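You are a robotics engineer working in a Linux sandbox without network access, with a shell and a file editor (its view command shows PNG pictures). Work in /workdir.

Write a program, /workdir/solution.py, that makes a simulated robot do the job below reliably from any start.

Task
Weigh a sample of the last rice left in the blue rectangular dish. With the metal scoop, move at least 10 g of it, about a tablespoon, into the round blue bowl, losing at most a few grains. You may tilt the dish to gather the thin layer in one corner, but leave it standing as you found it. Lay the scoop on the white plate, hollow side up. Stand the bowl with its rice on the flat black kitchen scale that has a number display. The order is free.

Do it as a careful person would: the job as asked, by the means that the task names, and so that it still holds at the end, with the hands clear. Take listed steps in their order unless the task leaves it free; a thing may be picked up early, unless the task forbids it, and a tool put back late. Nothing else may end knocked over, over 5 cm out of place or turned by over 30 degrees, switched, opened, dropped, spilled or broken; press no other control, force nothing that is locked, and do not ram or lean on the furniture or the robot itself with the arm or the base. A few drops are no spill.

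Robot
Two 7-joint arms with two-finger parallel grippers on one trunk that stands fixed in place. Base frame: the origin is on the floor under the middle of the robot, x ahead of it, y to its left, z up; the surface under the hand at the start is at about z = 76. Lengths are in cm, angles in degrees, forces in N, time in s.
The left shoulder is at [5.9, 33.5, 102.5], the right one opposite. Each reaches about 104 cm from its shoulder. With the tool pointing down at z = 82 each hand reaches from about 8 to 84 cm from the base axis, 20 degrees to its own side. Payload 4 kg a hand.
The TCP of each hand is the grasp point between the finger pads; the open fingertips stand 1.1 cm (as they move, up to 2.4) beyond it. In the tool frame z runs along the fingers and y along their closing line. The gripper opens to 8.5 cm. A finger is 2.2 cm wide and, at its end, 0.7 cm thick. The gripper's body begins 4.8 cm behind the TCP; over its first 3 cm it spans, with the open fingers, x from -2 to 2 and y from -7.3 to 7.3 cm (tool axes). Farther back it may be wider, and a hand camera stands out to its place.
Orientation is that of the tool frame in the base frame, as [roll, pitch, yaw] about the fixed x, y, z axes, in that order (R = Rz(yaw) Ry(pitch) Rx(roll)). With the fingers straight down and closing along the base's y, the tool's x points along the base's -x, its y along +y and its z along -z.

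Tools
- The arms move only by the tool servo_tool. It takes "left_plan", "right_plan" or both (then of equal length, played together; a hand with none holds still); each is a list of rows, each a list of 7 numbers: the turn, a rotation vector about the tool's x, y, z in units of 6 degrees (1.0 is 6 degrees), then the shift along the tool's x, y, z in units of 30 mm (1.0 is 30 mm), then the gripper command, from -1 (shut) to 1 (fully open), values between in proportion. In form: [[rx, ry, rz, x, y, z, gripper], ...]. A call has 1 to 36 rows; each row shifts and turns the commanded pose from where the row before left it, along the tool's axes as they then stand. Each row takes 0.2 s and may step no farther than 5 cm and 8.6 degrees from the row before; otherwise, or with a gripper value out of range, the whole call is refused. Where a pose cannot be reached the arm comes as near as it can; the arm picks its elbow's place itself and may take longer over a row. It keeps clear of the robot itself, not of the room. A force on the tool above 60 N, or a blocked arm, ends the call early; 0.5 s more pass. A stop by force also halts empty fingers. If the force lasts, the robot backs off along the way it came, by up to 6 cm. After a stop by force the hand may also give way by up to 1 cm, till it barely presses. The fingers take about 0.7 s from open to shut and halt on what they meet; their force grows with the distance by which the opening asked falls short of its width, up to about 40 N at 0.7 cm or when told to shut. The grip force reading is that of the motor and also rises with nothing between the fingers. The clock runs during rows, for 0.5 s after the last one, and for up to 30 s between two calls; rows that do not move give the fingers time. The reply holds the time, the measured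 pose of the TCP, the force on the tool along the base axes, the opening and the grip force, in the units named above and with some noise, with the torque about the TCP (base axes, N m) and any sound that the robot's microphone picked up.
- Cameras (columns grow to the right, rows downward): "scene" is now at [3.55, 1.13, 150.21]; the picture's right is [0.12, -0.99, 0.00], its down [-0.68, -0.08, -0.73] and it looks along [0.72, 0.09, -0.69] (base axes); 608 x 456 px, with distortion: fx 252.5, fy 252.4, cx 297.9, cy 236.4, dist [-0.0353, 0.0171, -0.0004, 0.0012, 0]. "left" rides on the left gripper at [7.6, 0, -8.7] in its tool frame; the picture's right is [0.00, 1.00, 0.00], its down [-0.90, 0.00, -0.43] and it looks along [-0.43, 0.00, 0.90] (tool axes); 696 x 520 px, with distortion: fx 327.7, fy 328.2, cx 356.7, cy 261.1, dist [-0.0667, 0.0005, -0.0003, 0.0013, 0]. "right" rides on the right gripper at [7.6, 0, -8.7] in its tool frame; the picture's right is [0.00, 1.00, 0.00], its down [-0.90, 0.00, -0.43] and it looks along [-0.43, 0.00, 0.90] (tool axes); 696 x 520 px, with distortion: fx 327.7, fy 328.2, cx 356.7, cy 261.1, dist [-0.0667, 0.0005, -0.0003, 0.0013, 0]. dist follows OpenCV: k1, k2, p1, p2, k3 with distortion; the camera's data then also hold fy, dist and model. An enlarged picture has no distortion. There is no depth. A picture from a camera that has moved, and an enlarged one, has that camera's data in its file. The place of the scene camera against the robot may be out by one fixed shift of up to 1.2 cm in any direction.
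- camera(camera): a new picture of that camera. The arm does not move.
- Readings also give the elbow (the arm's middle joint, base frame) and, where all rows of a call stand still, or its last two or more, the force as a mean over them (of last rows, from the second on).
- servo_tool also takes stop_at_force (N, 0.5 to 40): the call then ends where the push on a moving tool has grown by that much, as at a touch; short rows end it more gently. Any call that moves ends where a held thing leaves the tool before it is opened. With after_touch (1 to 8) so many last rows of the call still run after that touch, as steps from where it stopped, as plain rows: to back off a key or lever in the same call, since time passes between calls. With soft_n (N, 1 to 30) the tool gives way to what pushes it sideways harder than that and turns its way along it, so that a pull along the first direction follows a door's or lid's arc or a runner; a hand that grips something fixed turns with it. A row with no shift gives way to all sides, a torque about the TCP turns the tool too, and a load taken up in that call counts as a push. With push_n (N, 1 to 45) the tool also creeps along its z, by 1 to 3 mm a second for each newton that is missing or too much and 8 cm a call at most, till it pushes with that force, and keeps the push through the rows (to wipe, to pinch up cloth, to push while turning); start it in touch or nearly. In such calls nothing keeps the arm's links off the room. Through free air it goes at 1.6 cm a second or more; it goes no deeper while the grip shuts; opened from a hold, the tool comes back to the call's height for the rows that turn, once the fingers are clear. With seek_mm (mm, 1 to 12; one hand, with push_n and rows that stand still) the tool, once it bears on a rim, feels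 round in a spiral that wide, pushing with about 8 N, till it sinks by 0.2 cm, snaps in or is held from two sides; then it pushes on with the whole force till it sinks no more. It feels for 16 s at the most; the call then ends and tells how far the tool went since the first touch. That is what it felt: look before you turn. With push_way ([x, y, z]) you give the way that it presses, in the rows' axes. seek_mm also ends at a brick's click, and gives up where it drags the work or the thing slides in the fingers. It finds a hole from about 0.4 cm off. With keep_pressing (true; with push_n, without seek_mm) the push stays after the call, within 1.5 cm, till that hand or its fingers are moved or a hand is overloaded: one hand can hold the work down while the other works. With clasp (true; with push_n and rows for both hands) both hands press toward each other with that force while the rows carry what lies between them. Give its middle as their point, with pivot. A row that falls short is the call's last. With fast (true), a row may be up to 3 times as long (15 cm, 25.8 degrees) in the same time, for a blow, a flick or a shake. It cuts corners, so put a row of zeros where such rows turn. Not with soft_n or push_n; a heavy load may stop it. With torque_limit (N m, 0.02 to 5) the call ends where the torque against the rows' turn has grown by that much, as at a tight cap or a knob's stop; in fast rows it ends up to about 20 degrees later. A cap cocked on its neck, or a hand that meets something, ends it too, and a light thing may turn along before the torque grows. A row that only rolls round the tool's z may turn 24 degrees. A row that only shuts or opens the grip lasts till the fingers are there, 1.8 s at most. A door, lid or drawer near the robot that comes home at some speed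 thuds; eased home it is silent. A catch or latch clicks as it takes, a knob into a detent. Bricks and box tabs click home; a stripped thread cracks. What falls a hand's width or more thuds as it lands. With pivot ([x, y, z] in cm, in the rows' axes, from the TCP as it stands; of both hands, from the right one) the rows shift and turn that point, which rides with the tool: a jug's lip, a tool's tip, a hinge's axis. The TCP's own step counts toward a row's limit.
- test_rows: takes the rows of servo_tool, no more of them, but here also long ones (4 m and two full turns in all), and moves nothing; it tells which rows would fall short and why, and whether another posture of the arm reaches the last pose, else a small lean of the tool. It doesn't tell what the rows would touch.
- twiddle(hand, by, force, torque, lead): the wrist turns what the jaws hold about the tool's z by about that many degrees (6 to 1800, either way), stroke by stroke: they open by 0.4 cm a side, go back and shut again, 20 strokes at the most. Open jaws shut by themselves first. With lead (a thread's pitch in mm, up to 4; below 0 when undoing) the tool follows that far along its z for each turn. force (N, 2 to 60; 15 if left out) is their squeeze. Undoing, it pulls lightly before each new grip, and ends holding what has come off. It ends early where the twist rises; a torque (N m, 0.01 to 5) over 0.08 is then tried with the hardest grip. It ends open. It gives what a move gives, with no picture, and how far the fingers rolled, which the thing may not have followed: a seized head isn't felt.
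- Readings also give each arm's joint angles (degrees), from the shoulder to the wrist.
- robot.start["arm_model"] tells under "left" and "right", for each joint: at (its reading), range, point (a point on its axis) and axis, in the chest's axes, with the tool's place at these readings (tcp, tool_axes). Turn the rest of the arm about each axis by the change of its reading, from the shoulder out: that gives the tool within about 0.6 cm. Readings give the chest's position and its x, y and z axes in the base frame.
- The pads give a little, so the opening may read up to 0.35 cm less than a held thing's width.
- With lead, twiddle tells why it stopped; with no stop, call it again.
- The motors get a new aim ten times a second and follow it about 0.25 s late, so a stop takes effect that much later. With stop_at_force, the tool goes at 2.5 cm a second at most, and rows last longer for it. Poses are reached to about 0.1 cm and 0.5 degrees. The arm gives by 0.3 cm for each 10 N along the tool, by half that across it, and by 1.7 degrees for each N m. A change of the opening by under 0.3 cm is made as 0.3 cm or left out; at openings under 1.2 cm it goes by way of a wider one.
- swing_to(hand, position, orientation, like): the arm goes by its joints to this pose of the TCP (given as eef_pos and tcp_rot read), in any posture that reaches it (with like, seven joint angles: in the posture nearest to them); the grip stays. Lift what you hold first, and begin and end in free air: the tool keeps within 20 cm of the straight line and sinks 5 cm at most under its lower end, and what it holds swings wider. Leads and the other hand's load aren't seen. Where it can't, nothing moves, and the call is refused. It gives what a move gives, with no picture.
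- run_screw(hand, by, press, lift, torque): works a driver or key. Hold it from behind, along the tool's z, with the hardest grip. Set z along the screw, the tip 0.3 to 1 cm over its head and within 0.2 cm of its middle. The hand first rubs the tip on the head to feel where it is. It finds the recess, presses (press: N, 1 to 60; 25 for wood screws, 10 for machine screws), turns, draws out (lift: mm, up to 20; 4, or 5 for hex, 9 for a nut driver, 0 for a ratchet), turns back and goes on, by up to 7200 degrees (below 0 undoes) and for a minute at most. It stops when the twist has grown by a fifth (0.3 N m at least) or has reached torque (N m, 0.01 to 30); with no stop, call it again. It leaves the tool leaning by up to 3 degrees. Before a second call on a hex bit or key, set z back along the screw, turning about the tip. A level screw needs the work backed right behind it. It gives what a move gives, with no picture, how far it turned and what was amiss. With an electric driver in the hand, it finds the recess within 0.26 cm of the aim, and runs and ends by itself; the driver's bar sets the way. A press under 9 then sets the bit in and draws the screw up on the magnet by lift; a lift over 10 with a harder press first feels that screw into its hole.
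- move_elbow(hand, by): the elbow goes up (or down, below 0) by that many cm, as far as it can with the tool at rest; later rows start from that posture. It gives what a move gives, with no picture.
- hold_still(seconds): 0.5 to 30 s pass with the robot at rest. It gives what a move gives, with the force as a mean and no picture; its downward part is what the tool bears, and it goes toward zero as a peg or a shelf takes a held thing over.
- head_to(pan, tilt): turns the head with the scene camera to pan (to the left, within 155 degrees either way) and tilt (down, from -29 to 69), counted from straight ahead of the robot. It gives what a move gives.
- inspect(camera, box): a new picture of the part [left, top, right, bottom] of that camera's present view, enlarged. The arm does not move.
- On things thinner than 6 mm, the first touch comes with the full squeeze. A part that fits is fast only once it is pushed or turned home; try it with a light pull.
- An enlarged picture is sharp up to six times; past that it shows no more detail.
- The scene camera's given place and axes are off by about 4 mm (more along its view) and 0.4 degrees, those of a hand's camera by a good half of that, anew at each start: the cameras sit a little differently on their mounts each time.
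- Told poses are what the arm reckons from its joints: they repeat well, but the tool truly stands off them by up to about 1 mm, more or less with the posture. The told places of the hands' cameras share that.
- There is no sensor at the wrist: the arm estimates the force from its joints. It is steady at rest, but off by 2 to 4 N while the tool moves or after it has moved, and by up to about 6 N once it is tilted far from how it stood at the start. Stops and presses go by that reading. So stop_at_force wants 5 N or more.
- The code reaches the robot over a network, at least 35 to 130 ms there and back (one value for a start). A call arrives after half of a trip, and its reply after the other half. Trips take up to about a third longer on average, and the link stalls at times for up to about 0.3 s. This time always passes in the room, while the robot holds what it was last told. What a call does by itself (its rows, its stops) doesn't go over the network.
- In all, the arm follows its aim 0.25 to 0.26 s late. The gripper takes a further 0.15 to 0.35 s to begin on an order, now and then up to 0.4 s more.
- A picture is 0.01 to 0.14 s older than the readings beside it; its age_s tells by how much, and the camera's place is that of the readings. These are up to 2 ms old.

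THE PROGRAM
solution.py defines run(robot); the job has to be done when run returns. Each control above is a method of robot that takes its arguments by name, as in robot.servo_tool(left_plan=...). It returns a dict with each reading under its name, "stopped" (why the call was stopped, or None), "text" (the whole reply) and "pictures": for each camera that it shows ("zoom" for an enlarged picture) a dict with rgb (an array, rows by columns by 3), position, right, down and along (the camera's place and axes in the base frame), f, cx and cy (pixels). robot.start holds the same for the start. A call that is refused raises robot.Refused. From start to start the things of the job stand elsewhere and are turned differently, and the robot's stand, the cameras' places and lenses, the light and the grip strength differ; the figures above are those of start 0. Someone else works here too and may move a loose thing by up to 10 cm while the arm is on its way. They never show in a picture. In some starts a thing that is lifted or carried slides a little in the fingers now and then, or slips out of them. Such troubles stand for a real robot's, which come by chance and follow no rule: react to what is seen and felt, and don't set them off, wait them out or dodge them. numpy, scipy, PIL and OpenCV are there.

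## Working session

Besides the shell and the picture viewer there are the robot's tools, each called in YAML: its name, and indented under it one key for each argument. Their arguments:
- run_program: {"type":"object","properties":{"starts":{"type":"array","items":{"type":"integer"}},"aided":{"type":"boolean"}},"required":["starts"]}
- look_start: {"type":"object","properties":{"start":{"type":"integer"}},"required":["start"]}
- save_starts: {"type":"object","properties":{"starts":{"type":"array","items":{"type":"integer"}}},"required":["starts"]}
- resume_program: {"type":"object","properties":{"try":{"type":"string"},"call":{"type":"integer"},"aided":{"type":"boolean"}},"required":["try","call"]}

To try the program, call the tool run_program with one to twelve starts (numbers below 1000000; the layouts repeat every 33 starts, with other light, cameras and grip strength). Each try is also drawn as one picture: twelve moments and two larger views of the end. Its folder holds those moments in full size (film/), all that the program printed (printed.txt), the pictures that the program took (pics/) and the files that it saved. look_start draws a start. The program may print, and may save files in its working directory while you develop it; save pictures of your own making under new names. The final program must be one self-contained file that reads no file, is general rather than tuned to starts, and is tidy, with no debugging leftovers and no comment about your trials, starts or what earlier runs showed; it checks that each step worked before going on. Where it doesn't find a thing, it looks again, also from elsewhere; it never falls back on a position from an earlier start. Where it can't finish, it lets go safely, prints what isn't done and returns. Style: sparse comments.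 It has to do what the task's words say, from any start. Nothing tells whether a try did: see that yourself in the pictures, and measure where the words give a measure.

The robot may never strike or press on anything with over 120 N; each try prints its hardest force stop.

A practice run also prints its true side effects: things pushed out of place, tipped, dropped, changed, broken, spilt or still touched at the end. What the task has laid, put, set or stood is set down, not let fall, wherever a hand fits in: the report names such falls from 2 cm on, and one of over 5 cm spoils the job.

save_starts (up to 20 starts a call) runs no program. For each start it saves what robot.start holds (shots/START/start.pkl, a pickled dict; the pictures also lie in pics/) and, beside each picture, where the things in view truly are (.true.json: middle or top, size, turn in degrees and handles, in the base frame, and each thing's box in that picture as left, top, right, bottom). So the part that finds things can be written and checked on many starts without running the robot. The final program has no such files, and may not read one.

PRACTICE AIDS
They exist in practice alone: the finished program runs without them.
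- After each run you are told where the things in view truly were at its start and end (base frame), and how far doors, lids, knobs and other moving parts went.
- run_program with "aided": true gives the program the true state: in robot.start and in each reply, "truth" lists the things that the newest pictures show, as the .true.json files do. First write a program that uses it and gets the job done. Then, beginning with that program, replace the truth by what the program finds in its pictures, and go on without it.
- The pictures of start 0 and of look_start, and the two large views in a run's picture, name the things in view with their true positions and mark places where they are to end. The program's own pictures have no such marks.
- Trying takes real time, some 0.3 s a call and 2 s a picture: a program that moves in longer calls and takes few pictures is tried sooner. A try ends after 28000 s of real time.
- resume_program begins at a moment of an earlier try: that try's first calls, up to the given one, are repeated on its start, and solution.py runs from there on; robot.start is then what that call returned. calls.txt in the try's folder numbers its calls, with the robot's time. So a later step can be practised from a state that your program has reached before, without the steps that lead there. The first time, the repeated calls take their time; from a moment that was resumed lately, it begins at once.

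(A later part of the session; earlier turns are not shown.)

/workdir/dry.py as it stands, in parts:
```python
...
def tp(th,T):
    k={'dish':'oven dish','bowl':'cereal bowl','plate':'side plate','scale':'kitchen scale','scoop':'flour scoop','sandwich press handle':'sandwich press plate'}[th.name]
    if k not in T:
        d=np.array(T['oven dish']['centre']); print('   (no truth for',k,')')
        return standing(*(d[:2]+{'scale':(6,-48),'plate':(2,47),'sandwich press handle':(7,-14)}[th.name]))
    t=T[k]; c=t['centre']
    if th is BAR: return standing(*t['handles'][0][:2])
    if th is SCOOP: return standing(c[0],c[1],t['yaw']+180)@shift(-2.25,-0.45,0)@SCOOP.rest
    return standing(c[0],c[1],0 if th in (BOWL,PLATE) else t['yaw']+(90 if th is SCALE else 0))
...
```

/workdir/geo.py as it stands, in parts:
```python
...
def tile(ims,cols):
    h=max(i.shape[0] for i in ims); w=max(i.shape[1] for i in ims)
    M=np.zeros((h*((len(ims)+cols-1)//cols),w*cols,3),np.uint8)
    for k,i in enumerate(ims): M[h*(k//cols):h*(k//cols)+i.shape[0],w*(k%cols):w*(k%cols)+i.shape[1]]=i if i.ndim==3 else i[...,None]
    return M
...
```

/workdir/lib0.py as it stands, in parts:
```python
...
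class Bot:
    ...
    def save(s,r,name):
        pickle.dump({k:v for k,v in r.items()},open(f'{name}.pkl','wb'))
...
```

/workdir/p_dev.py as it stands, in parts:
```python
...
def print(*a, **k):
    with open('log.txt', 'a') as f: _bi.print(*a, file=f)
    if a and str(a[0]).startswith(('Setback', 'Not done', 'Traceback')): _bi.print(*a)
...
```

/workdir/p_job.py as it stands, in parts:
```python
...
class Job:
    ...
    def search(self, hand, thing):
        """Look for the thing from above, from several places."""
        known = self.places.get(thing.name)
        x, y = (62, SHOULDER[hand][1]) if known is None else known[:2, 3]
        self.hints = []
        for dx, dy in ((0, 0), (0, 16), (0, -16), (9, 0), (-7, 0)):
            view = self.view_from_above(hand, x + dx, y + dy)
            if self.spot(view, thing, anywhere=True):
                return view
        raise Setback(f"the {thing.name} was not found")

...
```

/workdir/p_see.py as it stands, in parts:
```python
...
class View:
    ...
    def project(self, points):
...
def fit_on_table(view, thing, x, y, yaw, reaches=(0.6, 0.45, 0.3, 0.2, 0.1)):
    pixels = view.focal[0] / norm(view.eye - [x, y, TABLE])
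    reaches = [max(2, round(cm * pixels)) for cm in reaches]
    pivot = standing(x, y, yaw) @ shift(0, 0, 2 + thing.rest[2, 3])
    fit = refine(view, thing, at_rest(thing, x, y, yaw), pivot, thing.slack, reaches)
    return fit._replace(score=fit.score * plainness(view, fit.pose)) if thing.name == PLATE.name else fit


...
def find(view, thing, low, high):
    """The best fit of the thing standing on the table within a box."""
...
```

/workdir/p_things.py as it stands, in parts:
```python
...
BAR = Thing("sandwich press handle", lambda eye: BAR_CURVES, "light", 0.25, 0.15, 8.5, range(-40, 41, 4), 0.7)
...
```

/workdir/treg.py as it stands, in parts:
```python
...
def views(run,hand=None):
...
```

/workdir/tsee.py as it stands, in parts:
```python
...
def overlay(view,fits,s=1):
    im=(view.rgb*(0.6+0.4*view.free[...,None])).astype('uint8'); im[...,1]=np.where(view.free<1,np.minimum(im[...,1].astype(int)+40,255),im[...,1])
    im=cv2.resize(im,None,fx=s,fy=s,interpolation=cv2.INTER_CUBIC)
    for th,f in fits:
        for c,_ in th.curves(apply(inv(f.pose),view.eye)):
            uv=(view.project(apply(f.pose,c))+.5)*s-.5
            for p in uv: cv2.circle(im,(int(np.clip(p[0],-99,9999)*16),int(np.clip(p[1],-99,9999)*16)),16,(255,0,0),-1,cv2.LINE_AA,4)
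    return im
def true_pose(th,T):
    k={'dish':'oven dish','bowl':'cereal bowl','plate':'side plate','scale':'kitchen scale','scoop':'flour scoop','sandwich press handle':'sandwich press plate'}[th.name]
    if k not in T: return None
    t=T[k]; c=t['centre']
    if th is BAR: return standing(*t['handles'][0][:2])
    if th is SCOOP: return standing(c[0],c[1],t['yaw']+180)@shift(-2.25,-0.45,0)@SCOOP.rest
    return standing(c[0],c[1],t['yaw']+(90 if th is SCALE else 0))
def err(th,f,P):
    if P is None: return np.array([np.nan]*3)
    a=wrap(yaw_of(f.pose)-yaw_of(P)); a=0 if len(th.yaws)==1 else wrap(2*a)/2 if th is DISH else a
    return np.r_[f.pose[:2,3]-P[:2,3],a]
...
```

View /workdir/v/a.png

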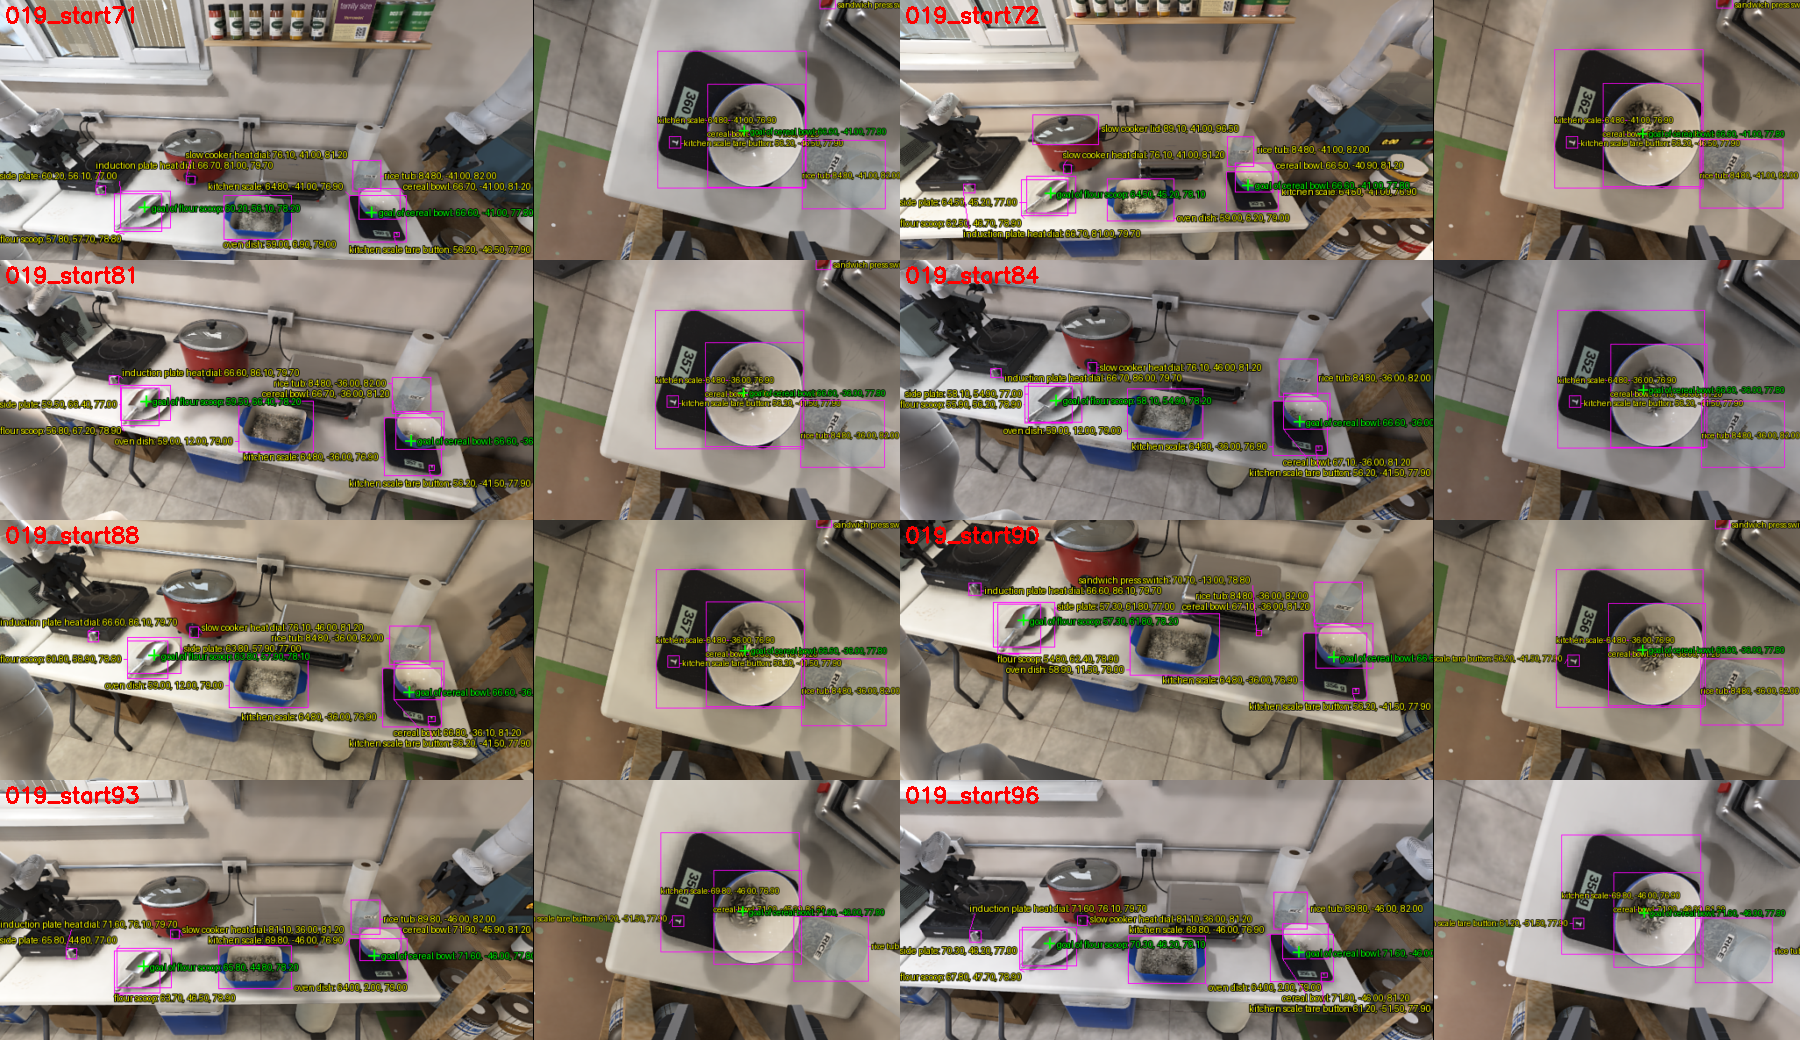

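```bash
cd /workdir && for s in 88 90 93 81 72; do echo == $s; grep -E "^    held |^#.*look_past_scoop|dish" runs/019_start$s/log.txt | grep -v spot | sed -E "s/array\(|\)|'err', //g; s/ look_past_scoop.*//" | tr '\n' ' ' | sed 's/#/\n#/g' | cut -c1-230; echo; done
```

```text
== 88
    find dish 0.88 seen 1.00 [59.06 12.55] 90 ([0.06, 0.55], 90.0, 0 
#9     held 0.89 [ 0.3  -0.08 -0.02] [3.5 1.7 0.7] lip [71.32 31.71 75.44] ([ 0.24, -0.04, -0.23], [0.26, 0.07, 0.03], [60.0, 32.1, 78.1] 
#12     held 0.67 [-1.01 -0.15  0.23] [-12.   20.    3.5] lip [58.54 17.54 84.64] ([-0.71, -0.29,  1.19], [-0.26, -0.13,  1.25], [59.4, 24.1, 92.9]     find dish 0.72 seen 0.50 [58.98 12.22] 90 ([-0.02,  0.22], 90.0, 0 
#14     held 0.84 [ 0.12 -0.01 -0.16] [ 1.7 -0.   1.2] lip [59.06 12.65 87.92] ([-0.82,  0.21,  0.91], [-0.51,  0.28,  1.03], [59.5, 21.6, 93.7]     find dish 0.81 seen 0.63 [59.01 12.2 ] 90 ([0.01, 0.2 ], 90.0, 0 
#25     held 0.86 [ 0.37 -0.04 -0.17] [3.9 1.3 0.8] lip [71.82 36.67 75.42] ([ 0.22, -0.16, -0.32], [ 0.24, -0.05, -0.11], [61.2, 40.7, 78.1] 
#28     held 0.82 [-0.19  0.04 -0.34] [-0.8  5.5  1.2] lip [59.02 13.75 86.37] ([-0.14, -0.  , -0.36], [-0.02,  0.02, -0.28], [59.0, 22.2, 94.3]     find dish 0.72 seen 0.56 [58.97 12.34] 90 ([-0.03,  0.34], 90.0, 0 
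#32     held 0.77 [-0.29  0.33  0.13] [-1.5  7.2 -1.4] lip [58.5   6.04 86.2 ] ([-0.03,  0.01,  0.12], [0.29, 0.1 , 0.23], [58.9, 16.1, 91.3] 
#34     held 0.84 [ 0.1   0.07 -0.11] [ 0.4  0.1 -0.3] lip [ 59.99 -14.1   87.77] ([ 0.05,  0.03, -0.03], [0.39, 0.05, 0.17], [59.3, -3.5, 91.7] 
#38     held 0.83 [ 0.1   0.09 -0.12] [-0.5 -0.3 -0.2] lip [ 59.88 -14.62  85.85] ([-0.1 , -0.05, -0.23], [-0.47,  0.12, -0.3 ], [58.9, -5.2, 92.4] 
#41     held 0.94 [ 0.01  0.01 -0.04] [ 0.1  0.  -0.5] lip [56.29 12.59 87.94] ([ 0.11, -0.1 , -0.14], [ 0.51, -0.  , -0.06], [56.3, 21.9, 94.7]     find dish 0.79 seen 0.70 [58.94 12.28] 90 ([-0.06,  0.28], 90.0, 0 
#45     held 0.83 [ 0.03  0.02 -0.05] [ 1.  -0.2  0.5] lip [56.53  4.91 87.84] ([ 0.1 , -0.13, -0.19], [ 0.46, -0.09, -0.01], [56.3, 15.7, 91.9] 
#47     held 0.86 [ 0.19  0.03 -0.27] [ 0.2 -0.8 -0.2] lip [ 60.04 -14.22  87.81] ([ 0.16, -0.25, -0.37], [ 0.58, -0.12, -0.43], [59.2, -3.3, 92.0] 
#51     held 0.90 [ 0.08  0.02 -0.12] [ 0.7 -0.1 -0.3] lip [ 59.88 -14.61  85.86] ([-0.12, -0.53, -0.14], [-0.58, -0.45, -0.11], [59.0, -4.7, 92.3] 
#56     held 0.90 [ 0.06  0.   -0.11] [ 0.2  0.2 -0.1] lip [71.9  56.5  85.69] ([ 0.44,  0.05, -0.59], [ 0.47,  0.5 , -0.72], [60.7, 58.9, 88.9] 

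== 90
    find dish 0.92 seen 1.00 [58.78 11.67] 90 ([-0.22, -0.33], 90.0, 0 
#20     held 0.89 [0.07 0.03 0.34] [-1.5  0.4  0.6] lip [64.65 32.49 76.19] ([ 0.2 , -0.23,  0.22], [ 0.25, -0.12,  0.3 ], [56.1, 40.1, 78.1] 
#29     held 0.87 [0.12 0.09 0.16] [ 9.4 -0.1 -0.4] lip [63.27 33.93 76.22] ([ 0.18, -0.28,  0.18], [ 0.21, -0.17,  0.16], [54.4, 41.2, 78.1] 
#32     held 0.90 [-0.08  0.02  0.07] [-2.4  0.2 -0. ] lip [58.23 11.7  88.82] ([-0.06, -0.28,  0.09], [-0.  , -0.24,  0.18], [58.4, 21.3, 95.2]     find dish 0.74 seen 0.53 [59.16 11.68] 90 ([ 0.16, -0.32], 90.0, 0 
#36     held 0.91 [-0.03  0.05 -0.03] [-2.9  0.7 -0.2] lip [58.48  4.29 88.43] ([-0.05, -0.32,  0.19], [ 0.09, -0.26,  0.21], [58.8, 15.3, 92.0] 
#38     held 0.92 [ 0.02 -0.    0.03] [-1.2  0.3  0.1] lip [ 56.35 -14.21  88.75] ([-0.05, -0.26,  0.17], [ 0.03, -0.28,  0.3 ], [56.7, -3.2, 92.2] 
#42     held 0.78 [-0.68  0.38  0.78] [-7.   3.  -1.1] lip [ 56.45 -13.55  86.03] ([-0.41,  0.69, -0.33], [-0.7 ,  1.06, -0.7 ], [56.2, -4.6, 92.3] 
#45     held 0.88 [ 0.02 -0.02 -0.06] [ 0.6 -0.3  0.1] lip [56.26 11.7  88.82] ([ 0.15, -0.18,  0.87], [ 0.33, -0.32,  1.35], [56.2, 21.2, 94.4]     find dish 0.78 seen 0.54 [59.13 11.66] 89 ([ 0.13, -0.34], 90.0, 0 
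#49     held 0.84 [-0.05  0.    0.05] [ 1.6 -0.3  0.1] lip [56.21  4.06 88.79] ([0.14, 0.13, 0.95], [0.36, 0.12, 1.44], [56.2, 14.7, 91.4] 
#51     held 0.84 [ 0.49 -0.24 -0.92] [ 2.9 -2.5  0.4] lip [ 56.36 -14.69  88.31] ([-0.06, -0.3 ,  0.18], [ 0.15, -0.27,  0.33], [56.5, -3.5, 91.3] 
#55     held 0.81 [ 0.04 -0.02 -0.08] [2.7 0.4 0.2] lip [ 56.11 -14.18  85.48] ([-0.18, -0.03, -0.19], [-0.29, -0.19,  0.01], [56.2, -4.8, 92.1] 
#60     held 0.88 [-0.04 -0.09  0.3 ] [-5.   3.4  0.5] lip [65.26 61.13 86.48] ([0.25, 0.  , 0.32], [0.19, 0.12, 0.44], [54.0, 61.8, 88.8] 

== 93
    find dish 0.93 seen 1.00 [64.16  2.04] 90 ([0.16, 0.04], 90.0, 0 
#9     held 0.87 [ 0.32 -0.15 -0.14] [3.5 0.1 1.1] lip [76.23 21.61 75.86] ([ 0.08, -0.19, -0.16], [ 0.08, -0.17, -0.11], [65.0, 22.0, 78.1] 
#12     held 0.92 [-0.03  0.02 -0.06] [ 1.7  0.4 -0.3] lip [63.64  2.31 88.04] ([-0.11,  0.05, -0.18], [-0.07,  0.07, -0.14], [63.9, 11.5, 94.8]     find dish 0.74 seen 0.53 [64.06  2.3 ] 90 ([0.06, 0.3 ], 90.0, 0 
#16     held 0.93 [-0.05 -0.02  0.06] [0.7 0.7 0.2] lip [63.63 -5.   88.23] ([-0.16, -0.01, -0.08], [-0.16,  0.05, -0.05], [63.9, 5.7, 92.1] 
#18     held 0.89 [-0.02  0.01  0.03] [ 0.1  0.3 -0.3] lip [ 64.77 -28.74  88.13] ([-0.14, -0.08, -0.14], [-0.17, -0.01, -0.04], [61.5, -18.5, 92.0] 
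#22     held 0.74 [-0.34 -0.16  0.22] [0.4 3.3 0.9] lip [ 64.41 -28.8   86.43] ([0.12, 0.42, 0.12], [0.15, 0.63, 0.02], [61.0, -20.1, 92.2] 
#25     held 0.79 [ 0.   -0.13 -0.32] [4.8 4.  2.2] lip [61.94  3.03 87.18] ([-0.3 ,  0.12,  0.2 ], [-0.52,  0.17,  0.22], [61.7, 11.8, 94.0]     find dish 0.81 seen 0.62 [64.03  2.29] 90 ([0.03, 0.29], 90.0, 0 
#29     held 0.83 [ 0.03 -0.02 -0.12] [ 0.9 -0.6  0.2] lip [61.24 -5.32 88.32] ([-0.28,  0.15,  0.17], [-0.6 ,  0.24,  0.06], [61.6, 5.3, 91.7] 
#31     held 0.90 [ 0.24  0.01 -0.42] [-1.7 -0.9 -0.4] lip [ 64.75 -28.68  88.19] ([-0.27, -0.1 , -0.24], [-0.55, -0.05, -0.4 ], [62.4, -18.1, 91.9] 
#35     held 0.88 [-0.01  0.02 -0.02] [-0.1  0.7 -0.1] lip [ 64.73 -28.67  85.81] ([ 0.23, -0.18,  0.09], [ 0.49, -0.08,  0.21], [61.6, -19.5, 92.0] 
#40     held 0.75 [-0.94  0.   -0.17] [4.4 7.8 0.1] lip [72.76 42.12 84.37] ([-0.35, -0.28, -0.04], [-0.42, -0.45, -0.05], [63.2, 46.5, 88.1] 

== 81
    find dish 0.90 seen 1.00 [59.01 12.05] 91 ([0.01, 0.05], 90.0, 0 
#9     held 0.89 [ 0.38 -0.15 -0.25] [6.5 1.3 1. ] lip [75.64 42.89 75.33] ([ 0.38, -0.13, -0.4 ], [ 0.34, -0.1 , -0.18], [64.2, 42.2, 78.1] 
#12     held 0.95 [-0.01  0.   -0.11] [-1.2 -1.  -0. ] lip [58.6  12.34 88.02] ([-0.24, -0.19, -0.55], [-0.16, -0.16, -0.42], [58.8, 21.8, 95.1]     find dish 0.72 seen 0.54 [59.02 12.23] 90 ([0.02, 0.23], 90.0, 0 
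#16     held 0.74 [-0.2   0.04 -0.39] [2.5 9.1 1.3] lip [59.19  6.14 85.08] ([-0.19, -0.2 , -0.42], [-0.2 , -0.2 , -0.39], [59.1, 16.2, 91.1] 
#18     held 0.90 [ 0.05  0.02 -0.  ] [ 0.2  0.1 -0.4] lip [ 59.89 -16.39  87.77] ([-0.2 , -0.36, -0.4 ], [-0.13, -0.25, -0.38], [59.5, -5.4, 92.1] 
#22     held 0.89 [ 0.02 -0.01  0.06] [-0.5  0.6  0.1] lip [ 59.47 -16.83  86.03] ([ 0.23, -0.44, -0.11], [ 0.19, -0.38, -0.16], [58.4, -6.9, 92.3] 
#25     held 0.96 [-0.02 -0.   -0.05] [ 0.7 -0.3  0. ] lip [56.35 12.56 87.83] ([-0.24, -0.17, -0.49], [-0.2 , -0.19, -0.38], [56.6, 21.9, 95.0]     find dish 0.75 seen 0.60 [58.81 12.28] 91 ([-0.19,  0.28], 90.0, 0 
#29     held 0.87 [-0.08  0.    0.04] [-0.2  0.2 -0.1] lip [56.22  4.95 87.72] ([-0.19, -0.24, -0.37], [-0.14, -0.22, -0.31], [56.3, 15.8, 92.1] 
#31     held 0.91 [ 0.04  0.03 -0.02] [ 0.4 -0.2 -0.2] lip [ 59.82 -16.32  88.1 ] ([-0.19, -0.26, -0.37], [-0.14, -0.23, -0.31], [59.4, -5.4, 92.3] 
#35     held 0.92 [ 0.06 -0.01  0.01] [-0.2  0.4  0. ] lip [ 59.6  -16.87  85.91] ([ 0.24, -0.51, -0.11], [ 0.22, -0.37, -0.15], [58.4, -6.9, 92.2] 
#38     held 0.92 [-0.01  0.   -0.05] [ 0.2 -0.4 -0. ] lip [57.33 12.49 87.79] ([-0.19, -0.21, -0.48], [-0.19, -0.22, -0.39], [57.5, 21.9, 94.9]     find dish 0.76 seen 0.70 [58.95 12.25] 91 ([-0.05,  0.25], 90.0, 0 
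#42     held 0.92 [-0.04 -0.   -0.01] [ 0.1 -0.3 -0. ] lip [57.71  4.92 87.86] ([-0.17, -0.32, -0.36], [-0.19, -0.27, -0.38], [57.8, 15.9, 92.1] 
#44     held 0.92 [-0.01 -0.    0.02] [ 0.3 -0.1 -0.2] lip [58.49 12.53 87.98] ([-0.24, -0.18, -0.47], [-0.14, -0.18, -0.39], [58.7, 21.9, 95.1]     find dish 0.79 seen 0.66 [59.04 12.26] 90 ([0.04, 0.26], 90.0, 0 
#48     held 0.94 [-0.05 -0.01  0.04] [0.3 0.1 0.1] lip [58.66  4.97 87.84] ([-0.17, -0.2 , -0.41], [-0.21, -0.17, -0.28], [58.9, 15.8, 92.2] 
#50     held 0.95 [ 0.03  0.04 -0.02] [ 0.2 -0.2 -0.4] lip [ 59.87 -16.25  87.67] ([-0.2 , -0.31, -0.42], [-0.13, -0.19, -0.31], [59.5, -5.3, 92.0] 
#54     held 0.89 [ 0.04 -0.01  0.07] [-0.3  0.6  0.1] lip [ 59.57 -16.86  85.96] ([ 0.19, -0.38, -0.17], [ 0.13, -0.33, -0.22], [58.5, -7.0, 92.3] 
#59     held 0.97 [-0.   -0.    0.01] [-0.   0.4 -0.1] lip [68.09 66.06 86.05] ([ 0.41, -0.13, -0.25], [ 0.33, -0.05, -0.2 ], [56.6, 66.7, 88.7] 

== 72
    find dish 0.94 seen 1.00 [58.72  6.81] 90 ([-0.28, -0.19], 90.0, 0 
#9     held 0.87 [-0.26  0.11  0.56] [-5.   0.8  0.7] lip [71.05 26.54 76.42] ([-0.07, -0.14,  0.49], [-0.17,  0.01,  0.7 ], [60.0, 27.2, 78.1] 
#12     held 0.95 [-0.02 -0.01 -0.05] [-0.2 -0.6  0.1] lip [58.02  6.62 88.92] ([-0.18, -0.15,  0.48], [-0.1 , -0.19,  0.65], [58.3, 16.1, 94.9]     find dish 0.74 seen 0.52 [58.8   6.45] 90 ([-0.2 , -0.55], 90.0, 0 
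#16     held 0.94 [-0.02  0.01  0.06] [0.8 0.  0.1] lip [58.24 -1.14 88.87] ([-0.11, -0.05,  0.56], [-0.11,  0.01,  0.7 ], [58.3, 9.6, 92.1] 
#18     held 0.92 [ 0.    0.01 -0.  ] [-0.1 -0.1 -0.1] lip [ 59.65 -24.6   88.91] ([-0.12, -0.07,  0.54], [-0.12,  0.02,  0.74], [58.4, -13.9, 92.1] 
#22     held 0.89 [-0.01  0.    0.06] [-0.6  0.2  0.1] lip [ 59.95 -23.7   85.08] ([ 0.11,  0.44, -0.35], [ 0.04,  0.64, -0.48], [58.2, -14.9, 91.8] 
#25     held 0.98 [ 0.03  0.   -0.1 ] [ 0.3 -0.5 -0. ] lip [55.93  6.12 88.73] ([-0.12, -0.18,  0.54], [-0.02, -0.14,  0.63], [56.0, 15.6, 94.7]     find dish 0.78 seen 0.58 [58.93  6.16] 91 ([-0.07, -0.54], 90.0, 0 
#29     held 0.83 [-0.16  0.07 -0.31] [1.2 4.1 1.3] lip [56.4  -0.83 87.41] ([-0.18,  0.05,  0.47], [-0.11,  0.18,  0.46], [56.3, 9.5, 91.5] 
#31     held 0.93 [-0.03  0.01  0.05] [-0.8  0.2 -0.1] lip [ 59.64 -23.98  88.87] ([-0.1 ,  0.12,  0.48], [-0.09,  0.2 ,  0.53], [58.4, -13.5, 92.2] 
#35     held 0.87 [-0.01  0.01 -0.05] [0.1 0.8 0.3] lip [ 60.02 -23.79  85.51] ([ 0.06,  0.53, -0.22], [ 0.02,  0.5 , -0.11], [58.4, -15.0, 92.0] 
#40     held 0.89 [ 0.03 -0.   -0.03] [-0.1  0.6  0.2] lip [71.61 40.92 87.04] ([-0.21, -0.  ,  0.49], [-0.26,  0.11,  0.41], [62.4, 46.8, 88.9] 
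```

```bash
cd /workdir && python3 - <<'E'
from treg import *
for s in (69,83,84):
    for v in views('019:%d'%s):
        if v.n<=4: 
            for k in ('sandwich press','sandwich press plate','slow cooker','flour scoop'):
                if k in v.T: print(s,v.n,v.T[k])
E
cat > t5.py <<'E'
from treg import *
import multiprocessing as mp
def one(d):
    out=[]
    for v in views(d,'right'):
        if v.who in('survey','view_from_above') and 'sandwich press plate' in v.T:
            P=true_pose(BAR,v.T); f=find(v,BAR,(44,v.eye[1]-48),(88,v.eye[1]+48)); out.append('%s #%d %s %.2f seen %.2f %s'%(d,v.n,v.who,f.score,f.seen,err(BAR,f,P)))
    return out
R=[d.split('/')[-1].replace('_start',':') for d in sorted(glob.glob('runs/01[4-9]_*'))]
print(os.cpu_count())
with mp.Pool(4) as p:
    for o in p.map(one,R): print('\n'.join(o))
E
python3 t5.py
```

```text
69 3 {'name': 'sandwich press', 'centre': [84.4, -12.0, 79.4], 'size': [30.0, 26.3, 6.7], 'yaw': -90.0, 'tilt': 0, 'foot_top_z': [76.0, 82.7]}
69 3 {'name': 'sandwich press plate', 'centre': [82.1, -12.0, 85.3], 'handles': [[66.1, -12.0, 84.5]], 'moves': 'turns', 'axis': [0.0, 1.0, 0.0], 'pivot': [96.2, -12.0, 83.1], 'now': -0.0, 'shut_open': [0.0, 100.0]}
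69 3 {'name': 'slow cooker', 'centre': [89.1, 36.0, 85.0], 'size': [35.6, 23.6, 18.0], 'yaw': -90.0, 'tilt': 0, 'foot_top_z': [76.0, 94.0], 'handles': [[89.1, 19.5, 90.2], [89.1, 52.5, 90.2]]}
69 3 {'name': 'flour scoop', 'centre': [60.0, 22.0, 78.1], 'size': [21.9, 7.5, 4.1], 'yaw': -180.0, 'tilt': 0, 'foot_top_z': [76.0, 80.1], 'handles': [[53.4, 21.9, 78.5]]}
69 4 {'name': 'sandwich press', 'centre': [84.4, -12.0, 79.4], 'size': [30.0, 26.3, 6.7], 'yaw': -90.0, 'tilt': 0, 'foot_top_z': [76.0, 82.7]}
69 4 {'name': 'sandwich press plate', 'centre': [82.1, -12.0, 85.3], 'handles': [[66.1, -12.0, 84.5]], 'moves': 'turns', 'axis': [0.0, 1.0, 0.0], 'pivot': [96.2, -12.0, 83.1], 'now': -0.0, 'shut_open': [0.0, 100.0]}
69 4 {'name': 'slow cooker', 'centre': [89.1, 36.0, 85.0], 'size': [35.6, 23.6, 18.0], 'yaw': -90.0, 'tilt': 0, 'foot_top_z': [76.0, 94.0], 'handles': [[89.1, 19.5, 90.2], [89.1, 52.5, 90.2]]}
69 4 {'name': 'flour scoop', 'centre': [60.0, 22.0, 78.1], 'size': [21.9, 7.5, 4.1], 'yaw': -180.0, 'tilt': 0, 'foot_top_z': [76.0, 80.1], 'handles': [[53.4, 21.9, 78.5]]}
83 3 {'name': 'sandwich press', 'centre': [89.4, -12.0, 79.4], 'size': [30.0, 26.3, 6.7], 'yaw': -90.0, 'tilt': 0, 'foot_top_z': [76.0, 82.7]}
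83 3 {'name': 'sandwich press plate', 'centre': [87.1, -12.0, 85.3], 'handles': [[71.1, -12.0, 84.5]], 'moves': 'turns', 'axis': [0.0, 1.0, 0.0], 'pivot': [101.2, -12.0, 83.1], 'now': -0.0, 'shut_open': [0.0, 100.0]}
83 3 {'name': 'slow cooker', 'centre': [94.1, 36.0, 85.0], 'size': [35.6, 23.6, 18.0], 'yaw': -90.0, 'tilt': 0, 'foot_top_z': [76.0, 94.0], 'handles': [[94.1, 19.5, 90.2], [94.1, 52.5, 90.2]]}
83 3 {'name': 'flour scoop', 'centre': [66.5, 24.2, 78.1], 'size': [21.9, 7.5, 4.1], 'yaw': 175.0, 'tilt': 0, 'foot_top_z': [76.0, 80.1], 'handles': [[60.0, 24.7, 78.5]]}
83 4 {'name': 'sandwich press', 'centre': [89.4, -12.0, 79.4], 'size': [30.0, 26.3, 6.7], 'yaw': -90.0, 'tilt': 0, 'foot_top_z': [76.0, 82.7]}
83 4 {'name': 'sandwich press plate', 'centre': [87.1, -12.0, 85.3], 'handles': [[71.1, -12.0, 84.5]], 'moves': 'turns', 'axis': [0.0, 1.0, 0.0], 'pivot': [101.2, -12.0, 83.1], 'now': -0.0, 'shut_open': [0.0, 100.0]}
83 4 {'name': 'slow cooker', 'centre': [94.1, 36.0, 85.0], 'size': [35.6, 23.6, 18.0], 'yaw': -90.0, 'tilt': 0, 'foot_top_z': [76.0, 94.0], 'handles': [[94.1, 19.5, 90.2], [94.1, 52.5, 90.2]]}
83 4 {'name': 'flour scoop', 'centre': [66.5, 24.2, 78.1], 'size': [21.9, 7.5, 4.1], 'yaw': 175.0, 'tilt': 0, 'foot_top_z': [76.0, 80.1], 'handles': [[60.0, 24.7, 78.5]]}
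84 3 {'name': 'sandwich press plate', 'centre': [82.1, -2.0, 85.3], 'handles': [[66.1, -2.0, 84.5]], 'moves': 'turns', 'axis': [0.0, 1.0, 0.0], 'pivot': [96.2, -2.0, 83.1], 'now': -0.0, 'shut_open': [0.0, 100.0]}
84 3 {'name': 'slow cooker', 'centre': [89.1, 46.0, 85.0], 'size': [35.6, 23.6, 18.0], 'yaw': -90.0, 'tilt': 0, 'foot_top_z': [76.0, 94.0], 'handles': [[89.1, 29.5, 90.2], [89.1, 62.5, 90.2]]}
84 3 {'name': 'flour scoop', 'centre': [62.0, 33.5, 78.1], 'size': [21.9, 7.5, 4.1], 'yaw': -13.0, 'tilt': 0, 'foot_top_z': [76.0, 80.1], 'handles': [[68.4, 32.2, 78.5]]}
84 4 {'name': 'sandwich press plate', 'centre': [82.1, -2.0, 85.3], 'handles': [[66.1, -2.0, 84.5]], 'moves': 'turns', 'axis': [0.0, 1.0, 0.0], 'pivot': [96.2, -2.0, 83.1], 'now': -0.0, 'shut_open': [0.0, 100.0]}
84 4 {'name': 'slow cooker', 'centre': [89.1, 46.0, 85.0], 'size': [35.6, 23.6, 18.0], 'yaw': -90.0, 'tilt': 0, 'foot_top_z': [76.0, 94.0], 'handles': [[89.1, 29.5, 90.2], [89.1, 62.5, 90.2]]}
84 4 {'name': 'flour scoop', 'centre': [62.0, 33.5, 78.1], 'size': [21.9, 7.5, 4.1], 'yaw': -13.0, 'tilt': 0, 'foot_top_z': [76.0, 80.1], 'handles': [[68.4, 32.2, 78.5]]}
2
014:5 #3 survey 0.86 seen 1.00 [ 0.   0.1 -0.2]
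014:5 #34 view_from_above 0.62 seen 0.68 [ 0.2  0.3 -1.8]
014:5 #40 view_from_above 0.64 seen 0.68 [ 0.2  0.3 -2.2]
014:5 #46 view_from_above 0.62 seen 0.68 [ 0.1  0.2 -0.6]
014:5 #52 view_from_above 0.62 seen 0.90 [ 5.6 -1.6  0.4]
014:5 #58 view_from_above 0.63 seen 0.68 [ 0.1  0.2 -0.7]
014:5 #66 view_from_above 0.62 seen 0.68 [ 0.2  0.2 -1.8]
014:5 #72 view_from_above 0.63 seen 0.88 [ 5.5 -1.6  0. ]
014:5 #78 view_from_above 0.62 seen 0.68 [ 0.2  0.2 -2. ]
014:5 #84 view_from_above 0.61 seen 0.90 [ 5.5 -1.6  0.2]
014:5 #90 view_from_above 0.62 seen 0.68 [ 0.2  0.2 -2.1]
014:5 #98 view_from_above 0.61 seen 0.67 [ 0.2  0.4 -2. ]
014:5 #104 view_from_above 0.62 seen 0.68 [ 0.2  0.2 -1.8]
014:5 #110 view_from_above 0.61 seen 0.68 [ 0.1  0.2 -0.7]
014:5 #116 view_from_above 0.63 seen 0.68 [ 0.3  0.3 -3. ]
014:5 #122 view_from_above 0.61 seen 0.68 [ 0.2  0.3 -2.1]
014:5 #130 view_from_above 0.63 seen 0.68 [ 0.1  0.2 -0.9]
014:5 #136 view_from_above 0.62 seen 0.68 [ 0.   0.2 -0.6]
014:5 #142 view_from_above 0.63 seen 0.68 [ 0.2  0.3 -2.2]
014:5 #148 view_from_above 0.61 seen 0.68 [ 0.3  0.2 -2.1]
014:5 #154 view_from_above 0.62 seen 0.68 [ 0.3  0.4 -2.7]
014:5 #162 view_from_above 0.62 seen 0.68 [ 0.1  0.2 -0.8]
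014:5 #168 view_from_above 0.61 seen 0.70 [ 0.1  0.2 -0.4]
014:5 #174 view_from_above 0.62 seen 0.88 [ 5.5 -1.5  0.4]
014:5 #180 view_from_above 0.63 seen 0.89 [ 5.6 -1.5  0.2]
014:5 #186 view_from_above 0.62 seen 0.70 [ 0.1  0.2 -0.5]

016:1 #4 survey 0.80 seen 1.00 [-0.1  0.2 -0.1]
016:1 #77 view_from_above 0.90 seen 1.00 [-0.   0.3 -0.6]
017:4 #4 survey 0.87 seen 0.88 [ 0.1 -0.5 -0.8]
018:2 #4 survey 0.86 seen 1.00 [-0.3  0.  -0.1]
018:2 #59 view_from_above 0.70 seen 0.77 [-0.2  0.4 -1.5]
018:32 #4 survey 0.68 seen 0.99 [ 5.8 -2.   0.1]
018:32 #59 view_from_above 0.70 seen 1.00 [ 0.4 -0.   0.3]
018:9 #4 survey 0.92 seen 1.00 [ 0.1  0.3 -0.3]
018:9 #72 view_from_above 0.72 seen 0.84 [ 0.2 -0.  -1.3]
019:69 #4 survey 0.73 seen 1.00 [-0.1 -0.1 -0.1]
019:69 #6 view_from_above 0.67 seen 1.00 [ 5.4 -1.9  0.3]
019:71 #4 survey 0.73 seen 1.00 [ 0.3  1.1 -1.8]
019:71 #59 view_from_above 0.72 seen 0.70 [0.2 0.1 0.1]
019:72 #4 survey 0.78 seen 1.00 [-0.2  0.   0.8]
019:72 #48 view_from_above 0.66 seen 0.86 [ 5.6 -1.1  0.3]
019:81 #4 survey 0.70 seen 1.00 [-0.1  0.8  0.1]
019:81 #67 view_from_above 0.68 seen 0.92 [5.4 1.  0.6]
019:83 #4 survey 0.93 seen 1.00 [0.3 0.3 0.4]
019:83 #6 view_from_above 0.82 seen 0.77 [ 0.1  0.1 -0.5]
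019:84 #4 survey 0.90 seen 1.00 [ 0.3  0.6 -0.4]
019:84 #83 view_from_above 0.85 seen 0.93 [ 0.3  0.1 -0.8]
019:88 #4 survey 0.80 seen 1.00 [0.1 0.  0.1]
019:88 #64 view_from_above 0.67 seen 0.93 [-0.2  0.1 -0.3]
019:89 #4 survey 0.91 seen 1.00 [ 0.2  0.2 -0.1]
019:89 #6 view_from_above 0.82 seen 1.00 [ 0.1 -0.1 -0. ]
019:90 #4 survey 0.90 seen 1.00 [ 0.2  0.2 -0.3]
019:90 #68 view_from_above 0.83 seen 1.00 [ 0.1  0.3 -0.9]
019:93 #4 survey 0.95 seen 1.00 [-0.2  0.   0.1]
019:93 #48 view_from_above 0.89 seen 0.74 [0.1 0.1 0.1]
019:96 #4 survey 0.95 seen 1.00 [ 0.   0.2 -0.3]
019:96 #48 view_from_above 0.89 seen 1.00 [ 0.1  0.4 -0.4]
019:97 #4 survey 0.77 seen 1.00 [-0.3  0.2  0.2]
019:97 #6 view_from_above 0.78 seen 1.00 [-0.1  0.2  0.9]
```

```bash
cd /workdir && cat > t6.py <<'E'
from treg import *
ims=[]
for d,n in (('018:32',4),('019:69',6),('019:81',4),('019:81',67),('019:71',4),('019:72',48)):
    v=[v for v in views(d,'right') if v.n==n][0]
    f=find(v,BAR,(44,v.eye[1]-48),(88,v.eye[1]+48)); P=true_pose(BAR,v.T); g=fit_on_table(v,BAR,*P[:2,3],0)
    print(d,n,f.score,g.score,err(BAR,g,P))
    c=v.project(P[:3,3]+[4,0,8]).astype(int); x=np.clip(c[0]-130,0,696-260); y=np.clip(c[1]-100,0,320)
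    ims.append(overlay(v,[(BAR,f),(BAR,g)],2)[2*y:2*y+400,2*x:2*x+520])
save('v/a.png',tile(ims,3))
E
python3 t6.py
```

```text
018:32 4 0.6785395259200042 0.7208191178258078 [0.2 0.1 0.3]
019:69 6 0.6698238975389753 0.6643705666438512 [-0.1  0.   0.3]
019:81 4 0.7011680500610337 0.7599741784672883 [-0.1  0.   0.3]
019:81 67 0.6804868534670935 0.7100238150934741 [-0.1  0.3  0.1]
019:71 4 0.7329999571907773 0.8837797826033326 [ 0.2  0.3 -0.3]
019:72 48 0.6592562984176494 0.5641281534980718 [ 0.1  0.5 -0.3]
```

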